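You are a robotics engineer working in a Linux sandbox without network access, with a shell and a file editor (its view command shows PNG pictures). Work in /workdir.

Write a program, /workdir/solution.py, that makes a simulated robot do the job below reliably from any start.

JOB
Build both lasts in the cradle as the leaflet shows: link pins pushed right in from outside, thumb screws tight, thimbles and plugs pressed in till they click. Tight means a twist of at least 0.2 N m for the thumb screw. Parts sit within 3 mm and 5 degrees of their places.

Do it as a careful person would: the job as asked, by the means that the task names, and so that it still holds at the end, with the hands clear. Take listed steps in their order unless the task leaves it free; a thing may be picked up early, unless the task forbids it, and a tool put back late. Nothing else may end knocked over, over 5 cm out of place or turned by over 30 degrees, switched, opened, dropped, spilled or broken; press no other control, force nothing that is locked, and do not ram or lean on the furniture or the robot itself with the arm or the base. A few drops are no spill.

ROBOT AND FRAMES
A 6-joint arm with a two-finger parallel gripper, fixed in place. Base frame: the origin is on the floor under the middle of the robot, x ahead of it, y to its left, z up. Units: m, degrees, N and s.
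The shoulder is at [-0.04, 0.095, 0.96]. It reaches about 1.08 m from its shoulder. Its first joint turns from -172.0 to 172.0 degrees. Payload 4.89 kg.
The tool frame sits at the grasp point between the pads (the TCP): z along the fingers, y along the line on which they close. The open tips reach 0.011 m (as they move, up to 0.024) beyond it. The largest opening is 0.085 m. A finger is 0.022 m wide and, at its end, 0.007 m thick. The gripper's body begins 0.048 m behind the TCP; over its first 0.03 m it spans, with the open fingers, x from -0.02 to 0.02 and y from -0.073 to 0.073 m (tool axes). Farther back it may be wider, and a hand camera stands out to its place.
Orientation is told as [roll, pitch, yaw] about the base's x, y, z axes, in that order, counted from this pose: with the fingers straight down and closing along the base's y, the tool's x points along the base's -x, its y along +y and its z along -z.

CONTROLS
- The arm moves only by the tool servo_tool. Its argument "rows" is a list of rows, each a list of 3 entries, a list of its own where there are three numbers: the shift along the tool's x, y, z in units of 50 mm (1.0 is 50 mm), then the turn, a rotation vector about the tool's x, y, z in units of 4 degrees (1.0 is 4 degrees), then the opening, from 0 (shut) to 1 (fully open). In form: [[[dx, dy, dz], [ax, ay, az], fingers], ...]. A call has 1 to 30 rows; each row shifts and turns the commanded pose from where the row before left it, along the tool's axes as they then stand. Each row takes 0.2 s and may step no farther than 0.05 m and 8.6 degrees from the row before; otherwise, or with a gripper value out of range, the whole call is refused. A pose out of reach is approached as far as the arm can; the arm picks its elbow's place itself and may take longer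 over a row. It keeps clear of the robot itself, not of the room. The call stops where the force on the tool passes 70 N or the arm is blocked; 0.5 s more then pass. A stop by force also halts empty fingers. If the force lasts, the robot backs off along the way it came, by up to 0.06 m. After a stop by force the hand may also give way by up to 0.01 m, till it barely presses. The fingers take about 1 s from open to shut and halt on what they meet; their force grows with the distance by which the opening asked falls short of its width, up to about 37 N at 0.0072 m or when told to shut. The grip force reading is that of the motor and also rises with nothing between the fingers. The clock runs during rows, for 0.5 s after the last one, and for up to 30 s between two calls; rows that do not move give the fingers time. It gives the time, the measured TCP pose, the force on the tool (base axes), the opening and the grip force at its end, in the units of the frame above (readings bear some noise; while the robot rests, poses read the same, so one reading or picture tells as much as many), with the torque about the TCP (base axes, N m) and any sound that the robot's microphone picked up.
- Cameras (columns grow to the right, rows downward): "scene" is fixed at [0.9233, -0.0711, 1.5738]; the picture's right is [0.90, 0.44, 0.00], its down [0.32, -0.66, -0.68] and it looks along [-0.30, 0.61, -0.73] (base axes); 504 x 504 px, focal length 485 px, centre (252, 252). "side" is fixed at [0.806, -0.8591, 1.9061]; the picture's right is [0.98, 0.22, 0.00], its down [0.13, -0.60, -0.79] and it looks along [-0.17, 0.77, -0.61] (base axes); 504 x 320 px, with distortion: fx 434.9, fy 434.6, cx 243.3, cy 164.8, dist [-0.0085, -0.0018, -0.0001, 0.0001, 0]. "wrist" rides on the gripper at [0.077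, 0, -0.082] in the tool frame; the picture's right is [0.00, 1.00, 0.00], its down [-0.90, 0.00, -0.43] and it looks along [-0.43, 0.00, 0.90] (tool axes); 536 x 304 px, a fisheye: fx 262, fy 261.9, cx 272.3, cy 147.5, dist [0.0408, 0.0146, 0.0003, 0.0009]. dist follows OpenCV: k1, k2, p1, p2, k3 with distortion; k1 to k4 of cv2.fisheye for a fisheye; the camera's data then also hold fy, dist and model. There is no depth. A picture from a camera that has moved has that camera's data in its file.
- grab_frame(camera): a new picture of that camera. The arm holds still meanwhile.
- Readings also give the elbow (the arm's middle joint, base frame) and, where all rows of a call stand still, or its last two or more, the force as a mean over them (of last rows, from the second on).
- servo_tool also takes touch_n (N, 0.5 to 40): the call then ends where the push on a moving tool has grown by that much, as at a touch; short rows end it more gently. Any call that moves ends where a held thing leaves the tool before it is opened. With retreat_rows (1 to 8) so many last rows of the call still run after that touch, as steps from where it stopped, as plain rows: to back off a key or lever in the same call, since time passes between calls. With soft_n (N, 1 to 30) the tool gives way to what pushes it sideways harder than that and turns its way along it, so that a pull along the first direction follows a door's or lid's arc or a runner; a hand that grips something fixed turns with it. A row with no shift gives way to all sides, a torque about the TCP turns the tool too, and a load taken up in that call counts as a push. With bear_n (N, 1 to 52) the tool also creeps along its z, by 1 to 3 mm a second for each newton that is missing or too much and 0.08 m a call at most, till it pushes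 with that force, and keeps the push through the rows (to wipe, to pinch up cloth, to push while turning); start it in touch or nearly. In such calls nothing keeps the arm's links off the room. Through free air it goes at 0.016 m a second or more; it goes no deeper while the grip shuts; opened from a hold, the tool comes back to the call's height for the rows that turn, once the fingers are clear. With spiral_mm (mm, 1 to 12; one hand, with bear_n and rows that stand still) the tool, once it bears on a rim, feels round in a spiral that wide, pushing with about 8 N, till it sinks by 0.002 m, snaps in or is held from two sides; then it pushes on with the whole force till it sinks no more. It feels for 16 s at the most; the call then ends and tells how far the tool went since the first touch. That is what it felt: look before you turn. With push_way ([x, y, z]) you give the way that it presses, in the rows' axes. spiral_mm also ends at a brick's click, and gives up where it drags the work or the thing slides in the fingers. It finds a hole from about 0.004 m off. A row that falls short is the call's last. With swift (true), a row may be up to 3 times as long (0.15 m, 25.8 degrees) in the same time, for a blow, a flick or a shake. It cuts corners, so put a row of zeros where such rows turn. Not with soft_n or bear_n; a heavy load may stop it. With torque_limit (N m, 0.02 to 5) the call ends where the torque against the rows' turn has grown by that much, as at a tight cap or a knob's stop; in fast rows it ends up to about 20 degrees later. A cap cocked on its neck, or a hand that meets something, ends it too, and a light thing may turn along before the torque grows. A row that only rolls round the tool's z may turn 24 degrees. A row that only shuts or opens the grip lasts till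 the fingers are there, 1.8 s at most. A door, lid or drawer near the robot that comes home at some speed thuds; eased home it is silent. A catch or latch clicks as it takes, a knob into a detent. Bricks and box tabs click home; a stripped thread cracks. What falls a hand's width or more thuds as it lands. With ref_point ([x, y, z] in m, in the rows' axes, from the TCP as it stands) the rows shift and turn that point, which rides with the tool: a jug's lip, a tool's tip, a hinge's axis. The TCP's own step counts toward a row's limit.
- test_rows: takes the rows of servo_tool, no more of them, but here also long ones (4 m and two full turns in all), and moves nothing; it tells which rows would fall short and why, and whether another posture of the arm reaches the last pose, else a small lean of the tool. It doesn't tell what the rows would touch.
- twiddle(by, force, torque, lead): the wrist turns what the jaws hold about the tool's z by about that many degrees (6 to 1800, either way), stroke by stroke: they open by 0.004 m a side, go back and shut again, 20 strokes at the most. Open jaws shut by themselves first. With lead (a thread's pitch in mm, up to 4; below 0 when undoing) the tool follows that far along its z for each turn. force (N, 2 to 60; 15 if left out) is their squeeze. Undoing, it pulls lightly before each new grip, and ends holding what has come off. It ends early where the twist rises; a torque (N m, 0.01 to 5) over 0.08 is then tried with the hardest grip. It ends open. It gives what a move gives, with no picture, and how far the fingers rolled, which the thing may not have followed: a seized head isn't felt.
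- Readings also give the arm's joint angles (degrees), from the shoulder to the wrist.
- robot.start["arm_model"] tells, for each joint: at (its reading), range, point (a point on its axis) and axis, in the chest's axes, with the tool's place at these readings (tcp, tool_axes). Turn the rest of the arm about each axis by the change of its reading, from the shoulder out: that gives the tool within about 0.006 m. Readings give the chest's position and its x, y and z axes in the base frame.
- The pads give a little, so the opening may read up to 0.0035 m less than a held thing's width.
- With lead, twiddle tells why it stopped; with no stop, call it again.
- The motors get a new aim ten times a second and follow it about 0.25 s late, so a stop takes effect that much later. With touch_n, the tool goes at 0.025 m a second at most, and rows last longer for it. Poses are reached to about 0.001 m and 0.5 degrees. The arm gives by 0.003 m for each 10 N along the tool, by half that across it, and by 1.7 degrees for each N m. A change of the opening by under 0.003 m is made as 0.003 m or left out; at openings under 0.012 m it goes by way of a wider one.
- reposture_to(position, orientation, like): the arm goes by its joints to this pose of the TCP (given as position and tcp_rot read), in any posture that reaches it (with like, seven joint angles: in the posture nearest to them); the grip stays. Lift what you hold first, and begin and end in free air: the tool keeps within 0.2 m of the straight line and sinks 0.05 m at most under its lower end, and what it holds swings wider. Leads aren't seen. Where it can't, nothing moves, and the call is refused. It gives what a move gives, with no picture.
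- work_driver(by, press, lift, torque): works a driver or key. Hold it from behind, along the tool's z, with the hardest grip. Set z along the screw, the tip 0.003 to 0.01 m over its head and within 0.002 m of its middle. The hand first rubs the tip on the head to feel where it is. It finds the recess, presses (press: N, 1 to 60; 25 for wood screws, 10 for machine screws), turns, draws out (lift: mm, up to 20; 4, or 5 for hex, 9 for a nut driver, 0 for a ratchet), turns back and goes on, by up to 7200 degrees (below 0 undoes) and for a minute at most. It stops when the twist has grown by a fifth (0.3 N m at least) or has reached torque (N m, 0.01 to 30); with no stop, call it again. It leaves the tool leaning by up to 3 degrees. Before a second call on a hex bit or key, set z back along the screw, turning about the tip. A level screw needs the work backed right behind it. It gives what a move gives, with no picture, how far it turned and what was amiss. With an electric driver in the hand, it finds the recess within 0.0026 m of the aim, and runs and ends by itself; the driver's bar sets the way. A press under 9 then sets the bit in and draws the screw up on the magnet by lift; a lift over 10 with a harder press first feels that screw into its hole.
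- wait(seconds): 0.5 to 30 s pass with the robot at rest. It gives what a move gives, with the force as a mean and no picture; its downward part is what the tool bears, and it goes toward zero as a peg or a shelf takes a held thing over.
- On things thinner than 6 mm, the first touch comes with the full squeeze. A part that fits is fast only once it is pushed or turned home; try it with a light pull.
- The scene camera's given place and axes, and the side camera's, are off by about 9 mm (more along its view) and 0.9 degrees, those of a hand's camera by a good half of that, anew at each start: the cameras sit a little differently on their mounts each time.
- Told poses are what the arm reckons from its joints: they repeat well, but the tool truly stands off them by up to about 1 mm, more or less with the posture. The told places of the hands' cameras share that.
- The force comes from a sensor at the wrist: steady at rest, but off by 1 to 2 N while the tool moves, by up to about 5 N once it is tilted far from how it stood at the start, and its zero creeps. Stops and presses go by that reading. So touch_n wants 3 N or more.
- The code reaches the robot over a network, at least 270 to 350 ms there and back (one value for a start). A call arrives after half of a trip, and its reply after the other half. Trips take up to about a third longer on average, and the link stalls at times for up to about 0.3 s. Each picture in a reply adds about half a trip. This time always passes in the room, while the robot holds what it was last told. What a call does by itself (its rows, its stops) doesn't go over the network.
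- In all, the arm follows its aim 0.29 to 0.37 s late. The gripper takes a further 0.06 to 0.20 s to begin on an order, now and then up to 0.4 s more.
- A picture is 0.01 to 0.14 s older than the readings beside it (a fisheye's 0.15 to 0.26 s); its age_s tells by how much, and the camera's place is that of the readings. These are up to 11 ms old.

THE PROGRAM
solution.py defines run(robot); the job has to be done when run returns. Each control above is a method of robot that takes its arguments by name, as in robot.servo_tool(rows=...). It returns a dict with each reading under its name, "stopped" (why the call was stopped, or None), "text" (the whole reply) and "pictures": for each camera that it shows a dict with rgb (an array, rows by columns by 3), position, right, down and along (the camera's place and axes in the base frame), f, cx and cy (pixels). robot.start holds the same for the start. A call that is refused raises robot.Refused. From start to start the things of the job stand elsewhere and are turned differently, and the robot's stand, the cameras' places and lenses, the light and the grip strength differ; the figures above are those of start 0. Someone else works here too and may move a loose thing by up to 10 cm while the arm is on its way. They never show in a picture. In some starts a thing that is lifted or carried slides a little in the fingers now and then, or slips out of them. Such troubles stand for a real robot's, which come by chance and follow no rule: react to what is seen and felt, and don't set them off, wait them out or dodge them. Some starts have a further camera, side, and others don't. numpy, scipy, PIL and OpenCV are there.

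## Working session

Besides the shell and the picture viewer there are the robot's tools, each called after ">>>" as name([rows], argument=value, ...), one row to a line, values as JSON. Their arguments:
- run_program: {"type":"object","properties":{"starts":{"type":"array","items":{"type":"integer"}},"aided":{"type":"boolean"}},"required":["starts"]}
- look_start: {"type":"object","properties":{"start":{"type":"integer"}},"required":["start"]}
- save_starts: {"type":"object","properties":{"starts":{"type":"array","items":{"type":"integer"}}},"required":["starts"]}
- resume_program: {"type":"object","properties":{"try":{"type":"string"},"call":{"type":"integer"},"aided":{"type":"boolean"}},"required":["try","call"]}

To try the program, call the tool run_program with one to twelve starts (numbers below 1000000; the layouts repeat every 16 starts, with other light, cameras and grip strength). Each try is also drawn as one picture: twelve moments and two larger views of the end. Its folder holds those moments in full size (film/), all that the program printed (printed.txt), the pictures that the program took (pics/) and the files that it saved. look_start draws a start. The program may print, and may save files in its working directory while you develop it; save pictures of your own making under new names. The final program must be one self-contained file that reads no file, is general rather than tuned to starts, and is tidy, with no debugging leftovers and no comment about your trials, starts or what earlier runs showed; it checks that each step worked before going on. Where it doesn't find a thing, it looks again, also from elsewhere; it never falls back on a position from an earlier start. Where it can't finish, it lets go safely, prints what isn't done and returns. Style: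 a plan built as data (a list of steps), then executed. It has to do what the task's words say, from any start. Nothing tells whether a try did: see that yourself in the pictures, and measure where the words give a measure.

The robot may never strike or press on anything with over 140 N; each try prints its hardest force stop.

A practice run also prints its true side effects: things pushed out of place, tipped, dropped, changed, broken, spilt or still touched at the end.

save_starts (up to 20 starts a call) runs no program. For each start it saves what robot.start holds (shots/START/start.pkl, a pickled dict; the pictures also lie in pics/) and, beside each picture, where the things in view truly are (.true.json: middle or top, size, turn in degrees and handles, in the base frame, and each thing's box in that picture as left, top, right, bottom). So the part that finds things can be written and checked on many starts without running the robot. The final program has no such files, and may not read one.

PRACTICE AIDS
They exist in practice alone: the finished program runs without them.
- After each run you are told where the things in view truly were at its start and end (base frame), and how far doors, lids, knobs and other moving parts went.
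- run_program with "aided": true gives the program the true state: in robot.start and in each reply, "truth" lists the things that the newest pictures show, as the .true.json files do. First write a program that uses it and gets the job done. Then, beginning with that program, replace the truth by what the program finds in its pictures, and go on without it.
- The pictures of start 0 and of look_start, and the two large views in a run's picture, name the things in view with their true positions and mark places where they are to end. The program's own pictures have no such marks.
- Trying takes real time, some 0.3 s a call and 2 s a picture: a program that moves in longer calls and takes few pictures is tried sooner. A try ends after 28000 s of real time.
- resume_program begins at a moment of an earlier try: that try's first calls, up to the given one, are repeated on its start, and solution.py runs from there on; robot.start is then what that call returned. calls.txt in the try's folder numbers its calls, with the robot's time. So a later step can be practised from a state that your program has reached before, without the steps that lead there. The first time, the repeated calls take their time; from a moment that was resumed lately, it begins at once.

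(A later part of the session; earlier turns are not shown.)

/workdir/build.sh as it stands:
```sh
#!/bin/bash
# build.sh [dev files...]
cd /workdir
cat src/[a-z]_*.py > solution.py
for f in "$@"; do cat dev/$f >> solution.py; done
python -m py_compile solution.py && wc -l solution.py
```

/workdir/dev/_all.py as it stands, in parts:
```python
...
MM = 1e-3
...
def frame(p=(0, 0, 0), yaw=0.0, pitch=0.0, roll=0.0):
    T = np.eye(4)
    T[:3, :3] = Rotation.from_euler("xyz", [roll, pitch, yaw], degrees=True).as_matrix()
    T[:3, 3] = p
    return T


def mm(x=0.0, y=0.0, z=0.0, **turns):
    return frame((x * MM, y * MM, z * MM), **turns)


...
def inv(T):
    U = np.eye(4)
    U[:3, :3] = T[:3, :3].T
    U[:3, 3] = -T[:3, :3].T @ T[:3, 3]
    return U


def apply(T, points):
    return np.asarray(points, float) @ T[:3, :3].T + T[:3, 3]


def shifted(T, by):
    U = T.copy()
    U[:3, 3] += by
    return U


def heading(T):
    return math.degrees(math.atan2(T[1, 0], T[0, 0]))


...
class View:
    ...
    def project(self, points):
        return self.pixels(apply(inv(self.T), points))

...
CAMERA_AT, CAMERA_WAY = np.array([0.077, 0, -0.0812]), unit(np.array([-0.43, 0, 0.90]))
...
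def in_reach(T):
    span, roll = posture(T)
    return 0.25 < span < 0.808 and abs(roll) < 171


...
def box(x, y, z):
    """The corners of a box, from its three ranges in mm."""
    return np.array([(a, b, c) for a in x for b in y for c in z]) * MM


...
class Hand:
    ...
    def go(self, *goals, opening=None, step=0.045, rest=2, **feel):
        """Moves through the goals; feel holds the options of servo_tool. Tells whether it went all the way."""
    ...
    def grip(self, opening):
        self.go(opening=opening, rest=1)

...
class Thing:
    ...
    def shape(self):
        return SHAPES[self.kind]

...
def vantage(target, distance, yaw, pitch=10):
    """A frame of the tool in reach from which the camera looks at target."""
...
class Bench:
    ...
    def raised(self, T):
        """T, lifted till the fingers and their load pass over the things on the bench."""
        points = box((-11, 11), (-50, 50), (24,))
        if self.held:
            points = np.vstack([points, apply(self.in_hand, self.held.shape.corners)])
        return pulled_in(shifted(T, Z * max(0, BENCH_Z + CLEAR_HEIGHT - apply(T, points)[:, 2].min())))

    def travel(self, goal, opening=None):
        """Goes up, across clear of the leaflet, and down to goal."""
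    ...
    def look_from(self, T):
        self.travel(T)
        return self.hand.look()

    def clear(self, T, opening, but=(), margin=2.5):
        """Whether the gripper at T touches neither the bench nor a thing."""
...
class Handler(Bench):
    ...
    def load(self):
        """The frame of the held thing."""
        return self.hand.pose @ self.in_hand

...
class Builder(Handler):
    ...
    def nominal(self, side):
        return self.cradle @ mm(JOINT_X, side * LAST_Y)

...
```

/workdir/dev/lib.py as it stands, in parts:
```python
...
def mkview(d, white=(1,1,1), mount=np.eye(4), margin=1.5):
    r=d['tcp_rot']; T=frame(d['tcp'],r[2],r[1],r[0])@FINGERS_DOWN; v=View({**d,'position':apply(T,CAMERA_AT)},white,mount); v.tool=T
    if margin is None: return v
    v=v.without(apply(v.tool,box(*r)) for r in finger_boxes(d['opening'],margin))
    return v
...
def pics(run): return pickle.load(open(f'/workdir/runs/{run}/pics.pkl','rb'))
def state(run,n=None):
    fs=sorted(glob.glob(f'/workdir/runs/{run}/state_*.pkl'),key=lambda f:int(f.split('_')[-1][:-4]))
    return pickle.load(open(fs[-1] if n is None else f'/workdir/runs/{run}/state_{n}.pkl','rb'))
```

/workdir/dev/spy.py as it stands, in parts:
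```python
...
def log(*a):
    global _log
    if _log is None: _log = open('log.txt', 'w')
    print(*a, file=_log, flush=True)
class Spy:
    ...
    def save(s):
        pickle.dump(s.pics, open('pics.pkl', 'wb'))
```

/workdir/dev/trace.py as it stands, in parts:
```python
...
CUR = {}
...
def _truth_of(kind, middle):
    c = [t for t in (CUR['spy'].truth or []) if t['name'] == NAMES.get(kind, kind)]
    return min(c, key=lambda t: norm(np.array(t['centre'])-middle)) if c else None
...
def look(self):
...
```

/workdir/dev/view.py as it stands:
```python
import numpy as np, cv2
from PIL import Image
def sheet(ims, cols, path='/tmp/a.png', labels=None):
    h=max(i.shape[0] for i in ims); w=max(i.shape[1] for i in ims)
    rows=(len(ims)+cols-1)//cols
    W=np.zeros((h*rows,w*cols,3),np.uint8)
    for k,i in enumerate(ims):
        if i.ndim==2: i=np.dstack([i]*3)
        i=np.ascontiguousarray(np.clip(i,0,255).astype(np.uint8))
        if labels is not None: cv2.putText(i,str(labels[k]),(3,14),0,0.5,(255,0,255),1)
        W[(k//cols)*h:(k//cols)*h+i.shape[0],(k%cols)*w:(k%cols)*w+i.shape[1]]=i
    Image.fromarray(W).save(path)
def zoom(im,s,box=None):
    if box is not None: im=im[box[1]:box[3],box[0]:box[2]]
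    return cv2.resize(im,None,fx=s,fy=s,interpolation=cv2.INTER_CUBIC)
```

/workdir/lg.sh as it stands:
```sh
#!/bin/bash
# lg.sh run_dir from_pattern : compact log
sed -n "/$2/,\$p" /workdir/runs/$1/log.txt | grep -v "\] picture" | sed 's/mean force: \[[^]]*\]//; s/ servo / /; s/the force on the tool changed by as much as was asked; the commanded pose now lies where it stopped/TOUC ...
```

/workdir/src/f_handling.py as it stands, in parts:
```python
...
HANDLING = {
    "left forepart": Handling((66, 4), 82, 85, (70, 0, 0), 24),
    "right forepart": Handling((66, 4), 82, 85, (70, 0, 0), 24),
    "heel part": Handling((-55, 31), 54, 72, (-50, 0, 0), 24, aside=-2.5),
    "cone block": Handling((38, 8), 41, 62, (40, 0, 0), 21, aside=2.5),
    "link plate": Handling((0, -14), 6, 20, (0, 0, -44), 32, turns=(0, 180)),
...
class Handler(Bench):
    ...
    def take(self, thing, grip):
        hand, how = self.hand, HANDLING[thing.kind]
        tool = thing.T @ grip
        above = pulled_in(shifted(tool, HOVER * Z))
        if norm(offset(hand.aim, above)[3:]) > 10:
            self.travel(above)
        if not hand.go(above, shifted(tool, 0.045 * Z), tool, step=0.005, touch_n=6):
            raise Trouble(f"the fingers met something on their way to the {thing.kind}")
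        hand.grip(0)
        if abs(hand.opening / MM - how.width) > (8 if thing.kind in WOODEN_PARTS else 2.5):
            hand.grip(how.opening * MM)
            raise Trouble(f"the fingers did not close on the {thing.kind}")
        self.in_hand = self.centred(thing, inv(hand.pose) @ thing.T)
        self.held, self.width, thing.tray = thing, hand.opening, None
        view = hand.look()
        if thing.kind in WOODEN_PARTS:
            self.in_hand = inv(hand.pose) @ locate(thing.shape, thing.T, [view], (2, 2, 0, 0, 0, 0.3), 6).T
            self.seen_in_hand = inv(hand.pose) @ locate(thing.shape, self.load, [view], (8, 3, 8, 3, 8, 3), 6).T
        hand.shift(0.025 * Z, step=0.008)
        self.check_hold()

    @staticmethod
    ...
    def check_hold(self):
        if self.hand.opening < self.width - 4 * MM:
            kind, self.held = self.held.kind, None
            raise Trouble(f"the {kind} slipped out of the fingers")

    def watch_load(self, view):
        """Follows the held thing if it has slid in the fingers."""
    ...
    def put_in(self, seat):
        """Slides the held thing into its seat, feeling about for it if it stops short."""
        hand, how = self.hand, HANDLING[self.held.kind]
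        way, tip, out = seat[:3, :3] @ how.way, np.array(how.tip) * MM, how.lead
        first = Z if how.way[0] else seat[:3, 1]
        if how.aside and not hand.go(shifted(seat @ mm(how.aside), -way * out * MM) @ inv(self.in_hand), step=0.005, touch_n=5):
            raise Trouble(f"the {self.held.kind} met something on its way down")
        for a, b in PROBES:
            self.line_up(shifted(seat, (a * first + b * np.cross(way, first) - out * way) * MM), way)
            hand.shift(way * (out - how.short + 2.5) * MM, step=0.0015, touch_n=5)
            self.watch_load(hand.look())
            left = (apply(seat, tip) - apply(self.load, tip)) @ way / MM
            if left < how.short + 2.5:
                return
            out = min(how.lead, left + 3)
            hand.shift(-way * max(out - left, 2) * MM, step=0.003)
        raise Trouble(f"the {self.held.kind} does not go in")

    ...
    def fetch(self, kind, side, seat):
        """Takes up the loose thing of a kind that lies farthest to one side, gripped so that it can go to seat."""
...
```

View /tmp/a.png

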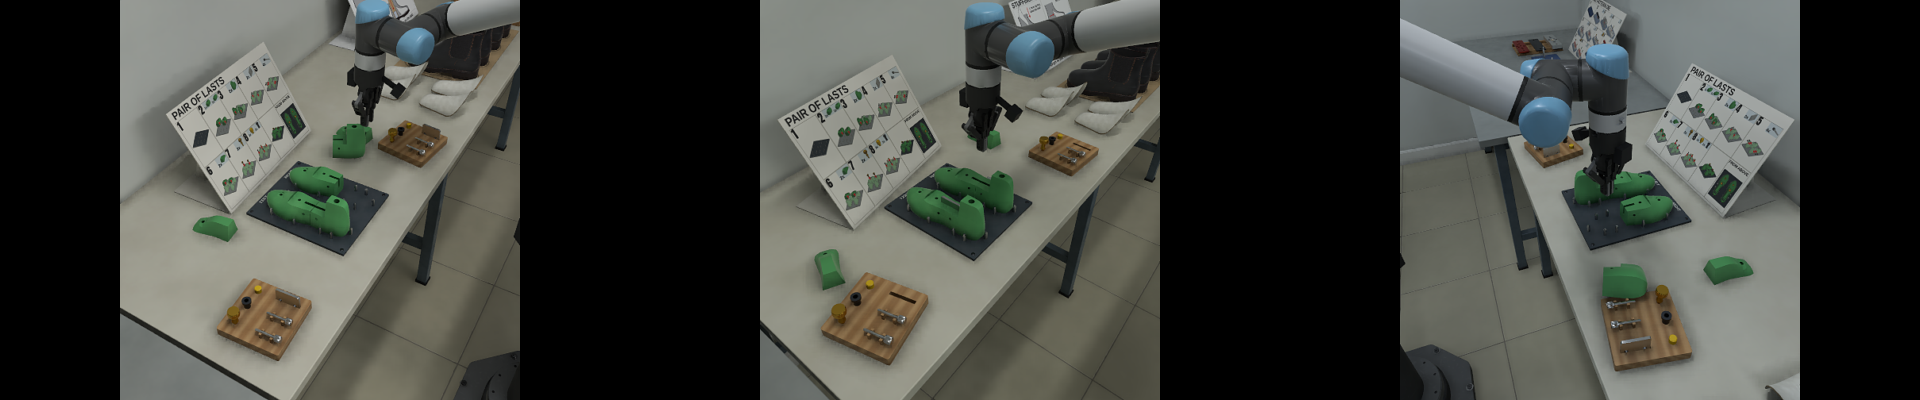

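```bash
cd /workdir; python - <<'E'
s=open('src/f_handling.py').read()
s=s.replace("""            self.watch_load(hand.look())
            left =""","""            self.check_hold()
            left =""")
open('src/f_handling.py','w').write(s)
E
cat > dev/x2.py <<'E'
STOP=8
def AFTER(b):
    h=b.hand; spy=CUR['spy']; rng=np.random.default_rng(int(abs(b.cradle[0,3])*1e5))
    cases=[]
    kinds=['link plate','link pin','thumb screw','thimble','plug']
    order=[(k,1) for k in kinds]+[(k,-1) for k in kinds]+[('cone block',1),('cone block',-1)]
    places={1:[(-20,95,65),(30,110,25),(-70,95,30),(60,175,20),(-90,165,30)], -1:[(-20,-95,65),(30,-75,70),(-70,-110,30),(60,-175,20),(-90,-165,30)]}
    for s in places: rng.shuffle(places[s])
    for kind,side in order:
        try:
            b.fetch(kind,side,b.nominal(side)@mm(0,0,100))
        except Trouble as e:
            h.grip(0.04); h.go(b.raised(h.aim)); continue
        t=b.held
        x,y,z=places[side].pop() if kind!='cone block' else (-10,side*rng.uniform(75,100),75)
        T=b.cradle@mm(x,y,0,yaw=rng.uniform(-40,40),pitch=rng.uniform(-12,12))@frame(-t.shape.middle)
        tool=T@inv(b.in_hand)
        low=min(apply(T,t.shape.corners)[:,2].min(),apply(tool,box((-11,11),(-20,20),(24,)))[:,2].min())
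        tool=shifted(tool,Z*(b.cradle[2,3]+z*MM-low))
        for _ in range(30):
            if b.clear(tool,0.05,but=[t],margin=6): break
            tool=shifted(tool,0.004*Z)
        b.travel(tool); m=apply(b.load,t.shape.middle); b.held=None
        h.grip(HANDLING[kind].opening*MM); h.go(b.raised(h.aim),opening=0.085); b.things.remove(t)
        b.look_from(vantage(m*(1,1,0)+Z*0.76,0.3,heading(b.cradle),10)); first=spy.n
        tr=_truth_of(kind,m); c=np.array(tr['centre']); log('DROPPED',kind,(x,y,z),'->',(apply(inv(b.cradle),c)*1000).round(),tr['tilt'])
        ns=[]
        for yaw,pitch in ((0,25),(0,-15),(65,-15),(125,-10),(-65,-15),(-125,-10)):
            T=b.raised(vantage(c,0.22,heading(b.cradle)+yaw,pitch))
            if not in_reach(T) or apply(inv(b.cradle),T[:3,3]+T[:3,:3]@CAMERA_AT)[0]>0.2: continue
            b.look_from(T); ns.append(spy.n)
        cases.append(dict(kind=kind,first=first,ns=ns,drop=m,truth=_truth_of(kind,c),things=[(q.kind,q.T.copy(),q.built) for q in b.things]))
        pickle.dump(cases,open('cases.pkl','wb')); spy.save()
E
./build.sh spy.py trace.py x2.py
```

```text
1382 solution.py
```

>>> run_program(starts=[2,3,4,7], aided=true)

```text
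start 2: the program ran to its end; ended at 964 s after 395 calls; force stops 0; side effects: none; picture: runs/020_start2/film.png
truly, at the start (base frame, m): left forepart middle [0.522, 0.71, 0.768], turned 58.0 degrees; heel part middle [0.391, 0.596, 0.787], turned 43.0 degrees; cone block middle [0.496, 0.856, 0.763], turned 45.0 degrees; link plate middle [0.257, 0.643, 0.772], turned 43.0 degrees; link pin middle [0.186, 0.709, 0.774], turned -47.0 degrees; link pin middle [0.218, 0.675, 0.774], turned -47.0 degrees; right forepart middle [0.77, 0.374, 0.768], turned 38.0 degrees; heel part middle [0.395, 0.443, 0.787], turned 157.0 degrees; cone block middle [0.919, 0.336, 0.763], turned 56.0 degrees; link plate middle [0.822, 0.114, 0.772], turned 43.0 degrees; link pin middle [0.751, 0.181, 0.774], turned -47.0 degrees; link pin middle [0.782, 0.147, 0.774], turned -47.0 degrees; thumb screw middle [0.248, 0.762, 0.774], turned -47.0 degrees; steel thimble middle [0.28, 0.728, 0.764], turned -47.0 degrees; size plug middle [0.311, 0.695, 0.763], turned -47.0 degrees; thumb screw middle [0.813, 0.234, 0.774], turned -47.0 degrees
truly, at the end (base frame, m): left forepart middle [0.599, 0.575, 0.776], turned 45.0 degrees; heel part middle [0.511, 0.489, 0.795], turned 45.0 degrees; cone block middle [0.448, 0.623, 0.759], turned -44.0 degrees; link plate middle [0.401, 0.566, 0.743], turned 56.0 degrees; link pin middle [0.491, 0.661, 0.745], turned 9.0 degrees; link pin middle [0.218, 0.674, 0.774], turned -47.0 degrees; right forepart middle [0.682, 0.492, 0.776], turned 45.0 degrees; heel part middle [0.595, 0.404, 0.795], turned 45.0 degrees; cone block middle [0.782, 0.304, 0.76], turned 11.0 degrees; link plate middle [0.767, 0.405, 0.743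], turned 73.0 degrees; link pin middle [0.751, 0.18, 0.774], turned -47.0 degrees; link pin middle [0.659, 0.311, 0.745], turned 107.0 degrees; thumb screw middle [0.453, 0.535, 0.753], turned -111.0 degrees; steel thimble middle [0.52, 0.647, 0.749], turned -124.0 degrees; size plug middle [0.545, 0.658, 0.748], turned -116.0 degrees; thumb screw middle [0.66, 0.32, 0.768], turned -76.0 degrees

start 3: the program ran to its end; ended at 505 s after 204 calls; force stops 0; side effects: none; picture: runs/020_start3/film.png
truly, at the start (base frame, m): left forepart middle [0.444, 0.772, 0.768], turned 51.0 degrees; heel part middle [0.368, 0.636, 0.787], turned 33.0 degrees; cone block middle [0.371, 0.842, 0.763], turned 52.0 degrees; link plate middle [0.216, 0.718, 0.772], turned 41.0 degrees; link pin middle [0.147, 0.786, 0.774], turned -49.0 degrees; link pin middle [0.177, 0.751, 0.774], turned -49.0 degrees; right forepart middle [0.719, 0.439, 0.768], turned 46.0 degrees; heel part middle [0.591, 0.336, 0.787], turned 154.0 degrees; cone block middle [0.891, 0.496, 0.763], turned 32.0 degrees; link plate middle [0.759, 0.174, 0.772], turned 65.0 degrees; link pin middle [0.668, 0.208, 0.774], turned -25.0 degrees; link pin middle [0.71, 0.189, 0.774], turned -25.0 degrees; thumb screw middle [0.21, 0.838, 0.774], turned -49.0 degrees; steel thimble middle [0.241, 0.803, 0.764], turned -49.0 degrees; size plug middle [0.271, 0.769, 0.763], turned -49.0 degrees; thumb screw middle [0.705, 0.282, 0.774], turned -25.0 degrees
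truly, at the end (base frame, m): left forepart middle [0.528, 0.646, 0.776], turned 45.0 degrees; heel part middle [0.44, 0.56, 0.795], turned 45.0 degrees; cone block middle [0.371, 0.842, 0.763], turned 52.0 degrees; link plate middle [0.466, 0.667, 0.77], turned 27.0 degrees; link pin middle [0.437, 0.677, 0.745], turned 110.0 degrees; link pin middle [0.177, 0.751, 0.774], turned -49.0 degrees; right forepart middle [0.611, 0.563, 0.776], turned 45.0 degrees; heel part middle [0.525, 0.476, 0.795], turned 45.0 degrees; cone block middle [0.891, 0.496, 0.763], turned 32.0 degrees; link plate middle [0.759, 0.174, 0.772], turned 65.0 degrees; link pin middle [0.668, 0.208, 0.774], turned -25.0 degrees; link pin middle [0.71, 0.189, 0.774], turned -25.0 degrees; thumb screw middle [0.411, 0.633, 0.752], turned 43.0 degrees; steel thimble middle [0.456, 0.736, 0.758], turned -16.0 degrees; size plug middle [0.394, 0.683, 0.748], turned -153.0 degrees; thumb screw middle [0.705, 0.282, 0.774], turned -25.0 degrees
   ~~~~~~~~^^^^^^
  File "solution.py", line 779, in travel
    raise Trouble(f"the arm did not get to where it was sent ({self.hand.stopped})")
<run_path>.Trouble: the arm did not get to where it was sent (stopped in row 11: the held thing left the tool; the commanded pose is now the measured one)

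start 4: the program ran to its end; ended at 895 s after 379 calls; force stops 0; side effects: none; picture: runs/020_start4/film.png
truly, at the start (base frame, m): left forepart middle [0.399, 0.784, 0.768], turned 43.0 degrees; heel part middle [0.293, 0.684, 0.787], turned 54.0 degrees; cone block middle [0.3, 0.888, 0.763], turned 49.0 degrees; link plate middle [0.189, 0.723, 0.772], turned 40.0 degrees; link pin middle [0.122, 0.792, 0.774], turned -50.0 degrees; link pin middle [0.152, 0.757, 0.774], turned -50.0 degrees; right forepart middle [0.677, 0.496, 0.768], turned 36.0 degrees; heel part middle [0.387, 0.435, 0.787], turned -52.0 degrees; cone block middle [0.822, 0.443, 0.763], turned 72.0 degrees; link plate middle [0.675, 0.203, 0.772], turned 25.0 degrees; link pin middle [0.628, 0.288, 0.774], turned -65.0 degrees; link pin middle [0.647, 0.247, 0.774], turned -65.0 degrees; thumb screw middle [0.187, 0.843, 0.774], turned -50.0 degrees; steel thimble middle [0.217, 0.807, 0.764], turned -50.0 degrees; size plug middle [0.246, 0.772, 0.763], turned -50.0 degrees; thumb screw middle [0.704, 0.32, 0.774], turned -65.0 degrees
truly, at the end (base frame, m): left forepart middle [0.491, 0.682, 0.776], turned 45.0 degrees; heel part middle [0.405, 0.595, 0.795], turned 45.0 degrees; cone block middle [0.367, 0.745, 0.755], turned 123.0 degrees; link plate middle [0.312, 0.679, 0.743], turned 74.0 degrees; link pin middle [0.397, 0.69, 0.749], turned 159.0 degrees; link pin middle [0.152, 0.757, 0.774], turned -50.0 degrees; right forepart middle [0.575, 0.598, 0.776], turned 45.0 degrees; heel part middle [0.489, 0.511, 0.795], turned 45.0 degrees; cone block middle [0.79, 0.508, 0.763], turned 70.0 degrees; link plate middle [0.535, 0.452,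 0.749], turned 40.0 degrees; link pin middle [0.628, 0.288, 0.774], turned -65.0 degrees; link pin middle [0.567, 0.528, 0.753], turned 105.0 degrees; thumb screw middle [0.436, 0.792, 0.749], turned -27.0 degrees; steel thimble middle [0.341, 0.632, 0.754], turned -140.0 degrees; size plug middle [0.404, 0.779, 0.748], turned -116.0 degrees; thumb screw middle [0.679, 0.548, 0.749], turned -29.0 degrees

start 7: the program ran to its end; ended at 414 s after 171 calls; force stops 0; side effects: none; picture: runs/020_start7/film.png
truly, at the start (base frame, m): left forepart middle [0.444, 0.755, 0.768], turned 38.0 degrees; heel part middle [0.294, 0.588, 0.787], turned -119.0 degrees; cone block middle [0.361, 0.854, 0.763], turned 31.0 degrees; link plate middle [0.236, 0.7, 0.772], turned 67.0 degrees; link pin middle [0.144, 0.732, 0.774], turned -23.0 degrees; link pin middle [0.187, 0.714, 0.774], turned -23.0 degrees; right forepart middle [0.744, 0.475, 0.768], turned 51.0 degrees; heel part middle [0.374, 0.416, 0.787], turned 120.0 degrees; cone block middle [0.848, 0.418, 0.763], turned 35.0 degrees; link plate middle [0.683, 0.228, 0.772], turned 53.0 degrees; link pin middle [0.602, 0.28, 0.774], turned -37.0 degrees; link pin middle [0.639, 0.252, 0.774], turned -37.0 degrees; thumb screw middle [0.179, 0.806, 0.774], turned -23.0 degrees; steel thimble middle [0.222, 0.788, 0.764], turned -23.0 degrees; size plug middle [0.264, 0.77, 0.763], turned -23.0 degrees; thumb screw middle [0.653, 0.344, 0.774], turned -37.0 degrees
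truly, at the end (base frame, m): left forepart middle [0.527, 0.646, 0.776], turned 45.0 degrees; heel part middle [0.439, 0.559, 0.795], turned 45.0 degrees; cone block middle [0.361, 0.854, 0.763], turned 31.0 degrees; link plate middle [0.369, 0.603, 0.748], turned 79.0 degrees; link pin middle [0.486, 0.715, 0.75], turned 52.0 degrees; link pin middle [0.187, 0.714, 0.774], turned -23.0 degrees; right forepart middle [0.611, 0.563, 0.776], turned 44.0 degrees; heel part middle [0.525, 0.476, 0.795], turned 45.0 degrees; cone block middle [0.848, 0.418, 0.763], turned 35.0 degrees; link plate middle [0.683, 0.228, 0.772], turned 53.0 degrees; link pin middle [0.602, 0.28, 0.774], turned -37.0 degrees; link pin middle [0.639, 0.252, 0.774], turned -37.0 degrees; thumb screw middle [0.233, 0.876, 0.771], turned -151.0 degrees; steel thimble middle [0.222, 0.788, 0.764], turned -23.0 degrees; size plug middle [0.263, 0.77, 0.763], turned -23.0 degrees; thumb screw middle [0.653, 0.344, 0.774], turned -37.0 degrees
    ~~~~~~~~^^^^^^
  File "solution.py", line 779, in travel
    raise Trouble(f"the arm did not get to where it was sent ({self.hand.stopped})")
<run_path>.Trouble: the arm did not get to where it was sent (stopped in row 4: the held thing left the tool; the commanded pose is now the measured one)
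```

```bash
cd /workdir; for s in 3 7; do echo "#### $s"; ./lg.sh 020_start$s "== STEP 0" 200 | grep -B4 "held thing left" | head -5; done; grep -h DROPPED runs/020_start*/log.txt; for s in 0 2 3 4 5 6 7 8 9 10 12 13; do echo -n "$s: "; grep -c OFF runs/018_start$s/log.txt; done | tr '\n' ' '
```

```text
#### 3
 [200] 496s 25 {'touch_n': 6} p=[270.7,768.6,792.7] r=[0.0,0.1,41.5] F=[-0.6,-0.8,0.2] o=30.4 g=0.0 
 [201] 498s 1 p=[270.7,768.6,792.8] r=[0.0,0.1,41.5] F=[-0.5,-0.7,0.5] o=16.0 g=38.2 
 HELD plug [202] truth-belief in tool [ 0.4 -0.6 0.5] tilt 0
 [203] 501s 6 p=[270.9,769.0,817.9] r=[0.0,0.1,41.5] F=[-0.1,-0.7,-1.6] o=16.0 g=38.8 
 [204] 504s 17 p=[443.1,633.1,910.2] r=[0.1,0.2,11.0] F=[-0.3,-1.0,-0.6] o=0.0 g=31.2 heard: thud / row 11: the held thing left the tool; the commanded pose is now the measured one
#### 7
 [167] 407s 24 {'touch_n': 6} p=[179.5,806.9,816.3] r=[-0.2,-0.2,66.9] F=[0.3,-0.1,0.0] o=39.7 g=0.1 
 [168] 409s 1 p=[179.5,807.0,816.5] r=[-0.2,-0.2,66.9] F=[0.2,-0.1,0.2] o=25.6 g=32.7 
 HELD thumb screw [169] truth-belief in tool [-0.1 0.2 -1.4] tilt 1
 [170] 412s 6 p=[179.3,806.8,841.4] r=[-0.2,-0.2,66.9] F=[0.3,-0.4,-1.5] o=25.6 g=32.1 
 [171] 413s 19 p=[179.7,806.7,941.5] r=[0.1,0.0,66.9] F=[0.3,0.2,-0.5] o=0.0 g=25.9 row 4: the held thing left the tool; the commanded pose is now the measured one
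DROPPED link plate (-90, 165, 30) -> [-90. 165.  14.] 0
DROPPED link pin (30, 110, 25) -> [-56. 198.  -3.] 85
DROPPED thumb screw (-70, 95, 30) -> [-79. 132.   4.] 89
DROPPED thimble (-20, 95, 65) -> [ 11. 149.   1.] 85
DROPPED plug (60, 175, 20) -> [ 69. 155.  -0.] 90
DROPPED link plate (30, -75, 70) -> [  46. -180.   -5.] 90
DROPPED link pin (-20, -95, 65) -> [ -96. -170.   -3.] 85
DROPPED thumb screw (-90, -165, 30) -> [ -89. -165.   20.] 0
DROPPED thimble (-70, -110, 30) -> [ 11. 149.   1.] 85
DROPPED plug (60, -175, 20) -> [ 69. 155.  -0.] 90
DROPPED cone block (-10, 86.273819909008, 75) -> [-25. 199.  11.] 114
DROPPED cone block (-10, -97.51094907751235, 75) -> [ -14. -263.   12.] 113
DROPPED link plate (30, 110, 25) -> [ 19. 117.  21.] 0
DROPPED link pin (-90, 165, 30) -> [-80. 174.  -4.] 85
DROPPED thumb screw (-70, 95, 30) -> [-44. 132.   3.] 89
DROPPED thimble (60, 175, 20) -> [ 61. 173.   9.] 0
DROPPED link plate (-90, 165, 30) -> [-73. 168.  13.] 0
DROPPED link pin (-20, 95, 65) -> [-18. 136.   1.] 96
DROPPED thumb screw (60, 175, 20) -> [ 84. 183.   0.] 78
DROPPED thimble (-70, 95, 30) -> [-95. 134.   4.] 102
DROPPED plug (30, 110, 25) -> [ 11. 184.  -1.] 90
DROPPED link plate (-70, -110, 30) -> [ -77. -103.   21.] 0
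DROPPED link pin (-20, -95, 65) -> [  -8. -102.    4.] 85
DROPPED thumb screw (60, -175, 20) -> [  85. -167.    0.] 78
DROPPED thimble (-90, -165, 30) -> [-95. 134.   4.] 102
DROPPED plug (30, -75, 70) -> [ 11. 184.  -1.] 90
DROPPED cone block (-10, 96.10421510621364, 75) -> [  4. 193.   6.] 151
DROPPED link plate (-90, 165, 30) -> [-95. 141.   0.] 82
DROPPED link pin (30, 110, 25) -> [ 67. 137.   2.] 96
0: 0 2: 43 3: 39 4: 8 5: 65 6: 1 7: 15 8: 1 9: 66 10: 4 12: 10 13: 10 
```

```bash
cd /workdir/dev; cat > t40.py <<'E'
exec(open('lib.py').read())
import sys
def cases():
    out=[]
    for s in (2,3,4,7):
        run=f'020_start{s}'; st=state(run); P={d['n']:d for d in pics(run)}
        for c in pickle.load(open(f'/workdir/runs/{run}/cases.pkl','rb')):
            c.update(start=s,views=[mkview(P[n],st['white'],st['mount']) for n in c['ns']],wide=mkview(P[c['first']],st['white'],st['mount']),cradle=st['cradle']); out.append(c)
    return out
if __name__=='__main__':
    C=[c for c in cases() if c['kind'] in sys.argv[1].split(',')]
    ims=[]
    for c in C:
        for v in c['views'][:6]:
            u=v.project(np.array(c['truth']['centre'])).round().astype(int); 
            im=cv2.getRectSubPix(v.rgb,(100,100),tuple(map(float,u))); ims.append(zoom(im,1.6))
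        ims+= [np.zeros((160,160,3))]*(6-len(c['views']))
    sheet(ims,12)
E
python t40.py "link plate,link pin"
```

```text
(no output)
```

View /tmp/a.png

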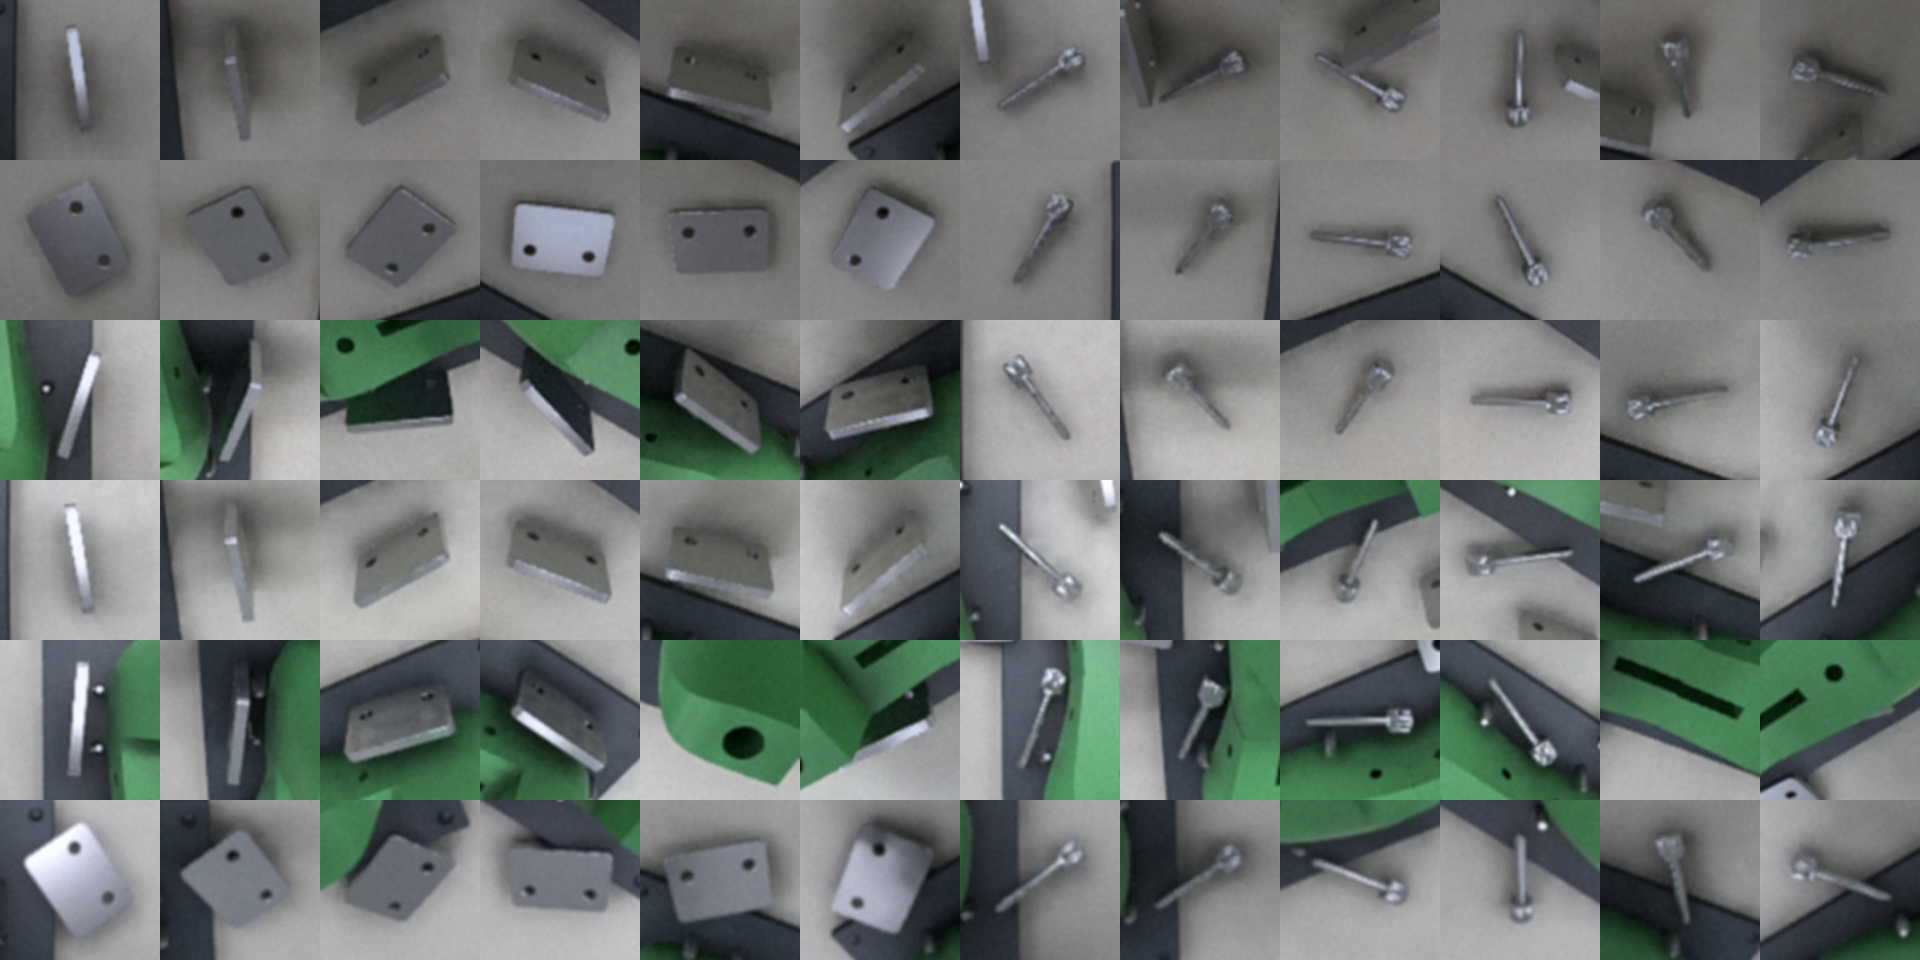

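```bash
cd /workdir/dev; python t40.py "thumb screw,thimble,plug"; python -c "
from PIL import Image
i=Image.open('/tmp/a.png'); i.resize((i.width*3//4,i.height*3//4)).save('/tmp/a.png')"
```

```text
(no output)
```

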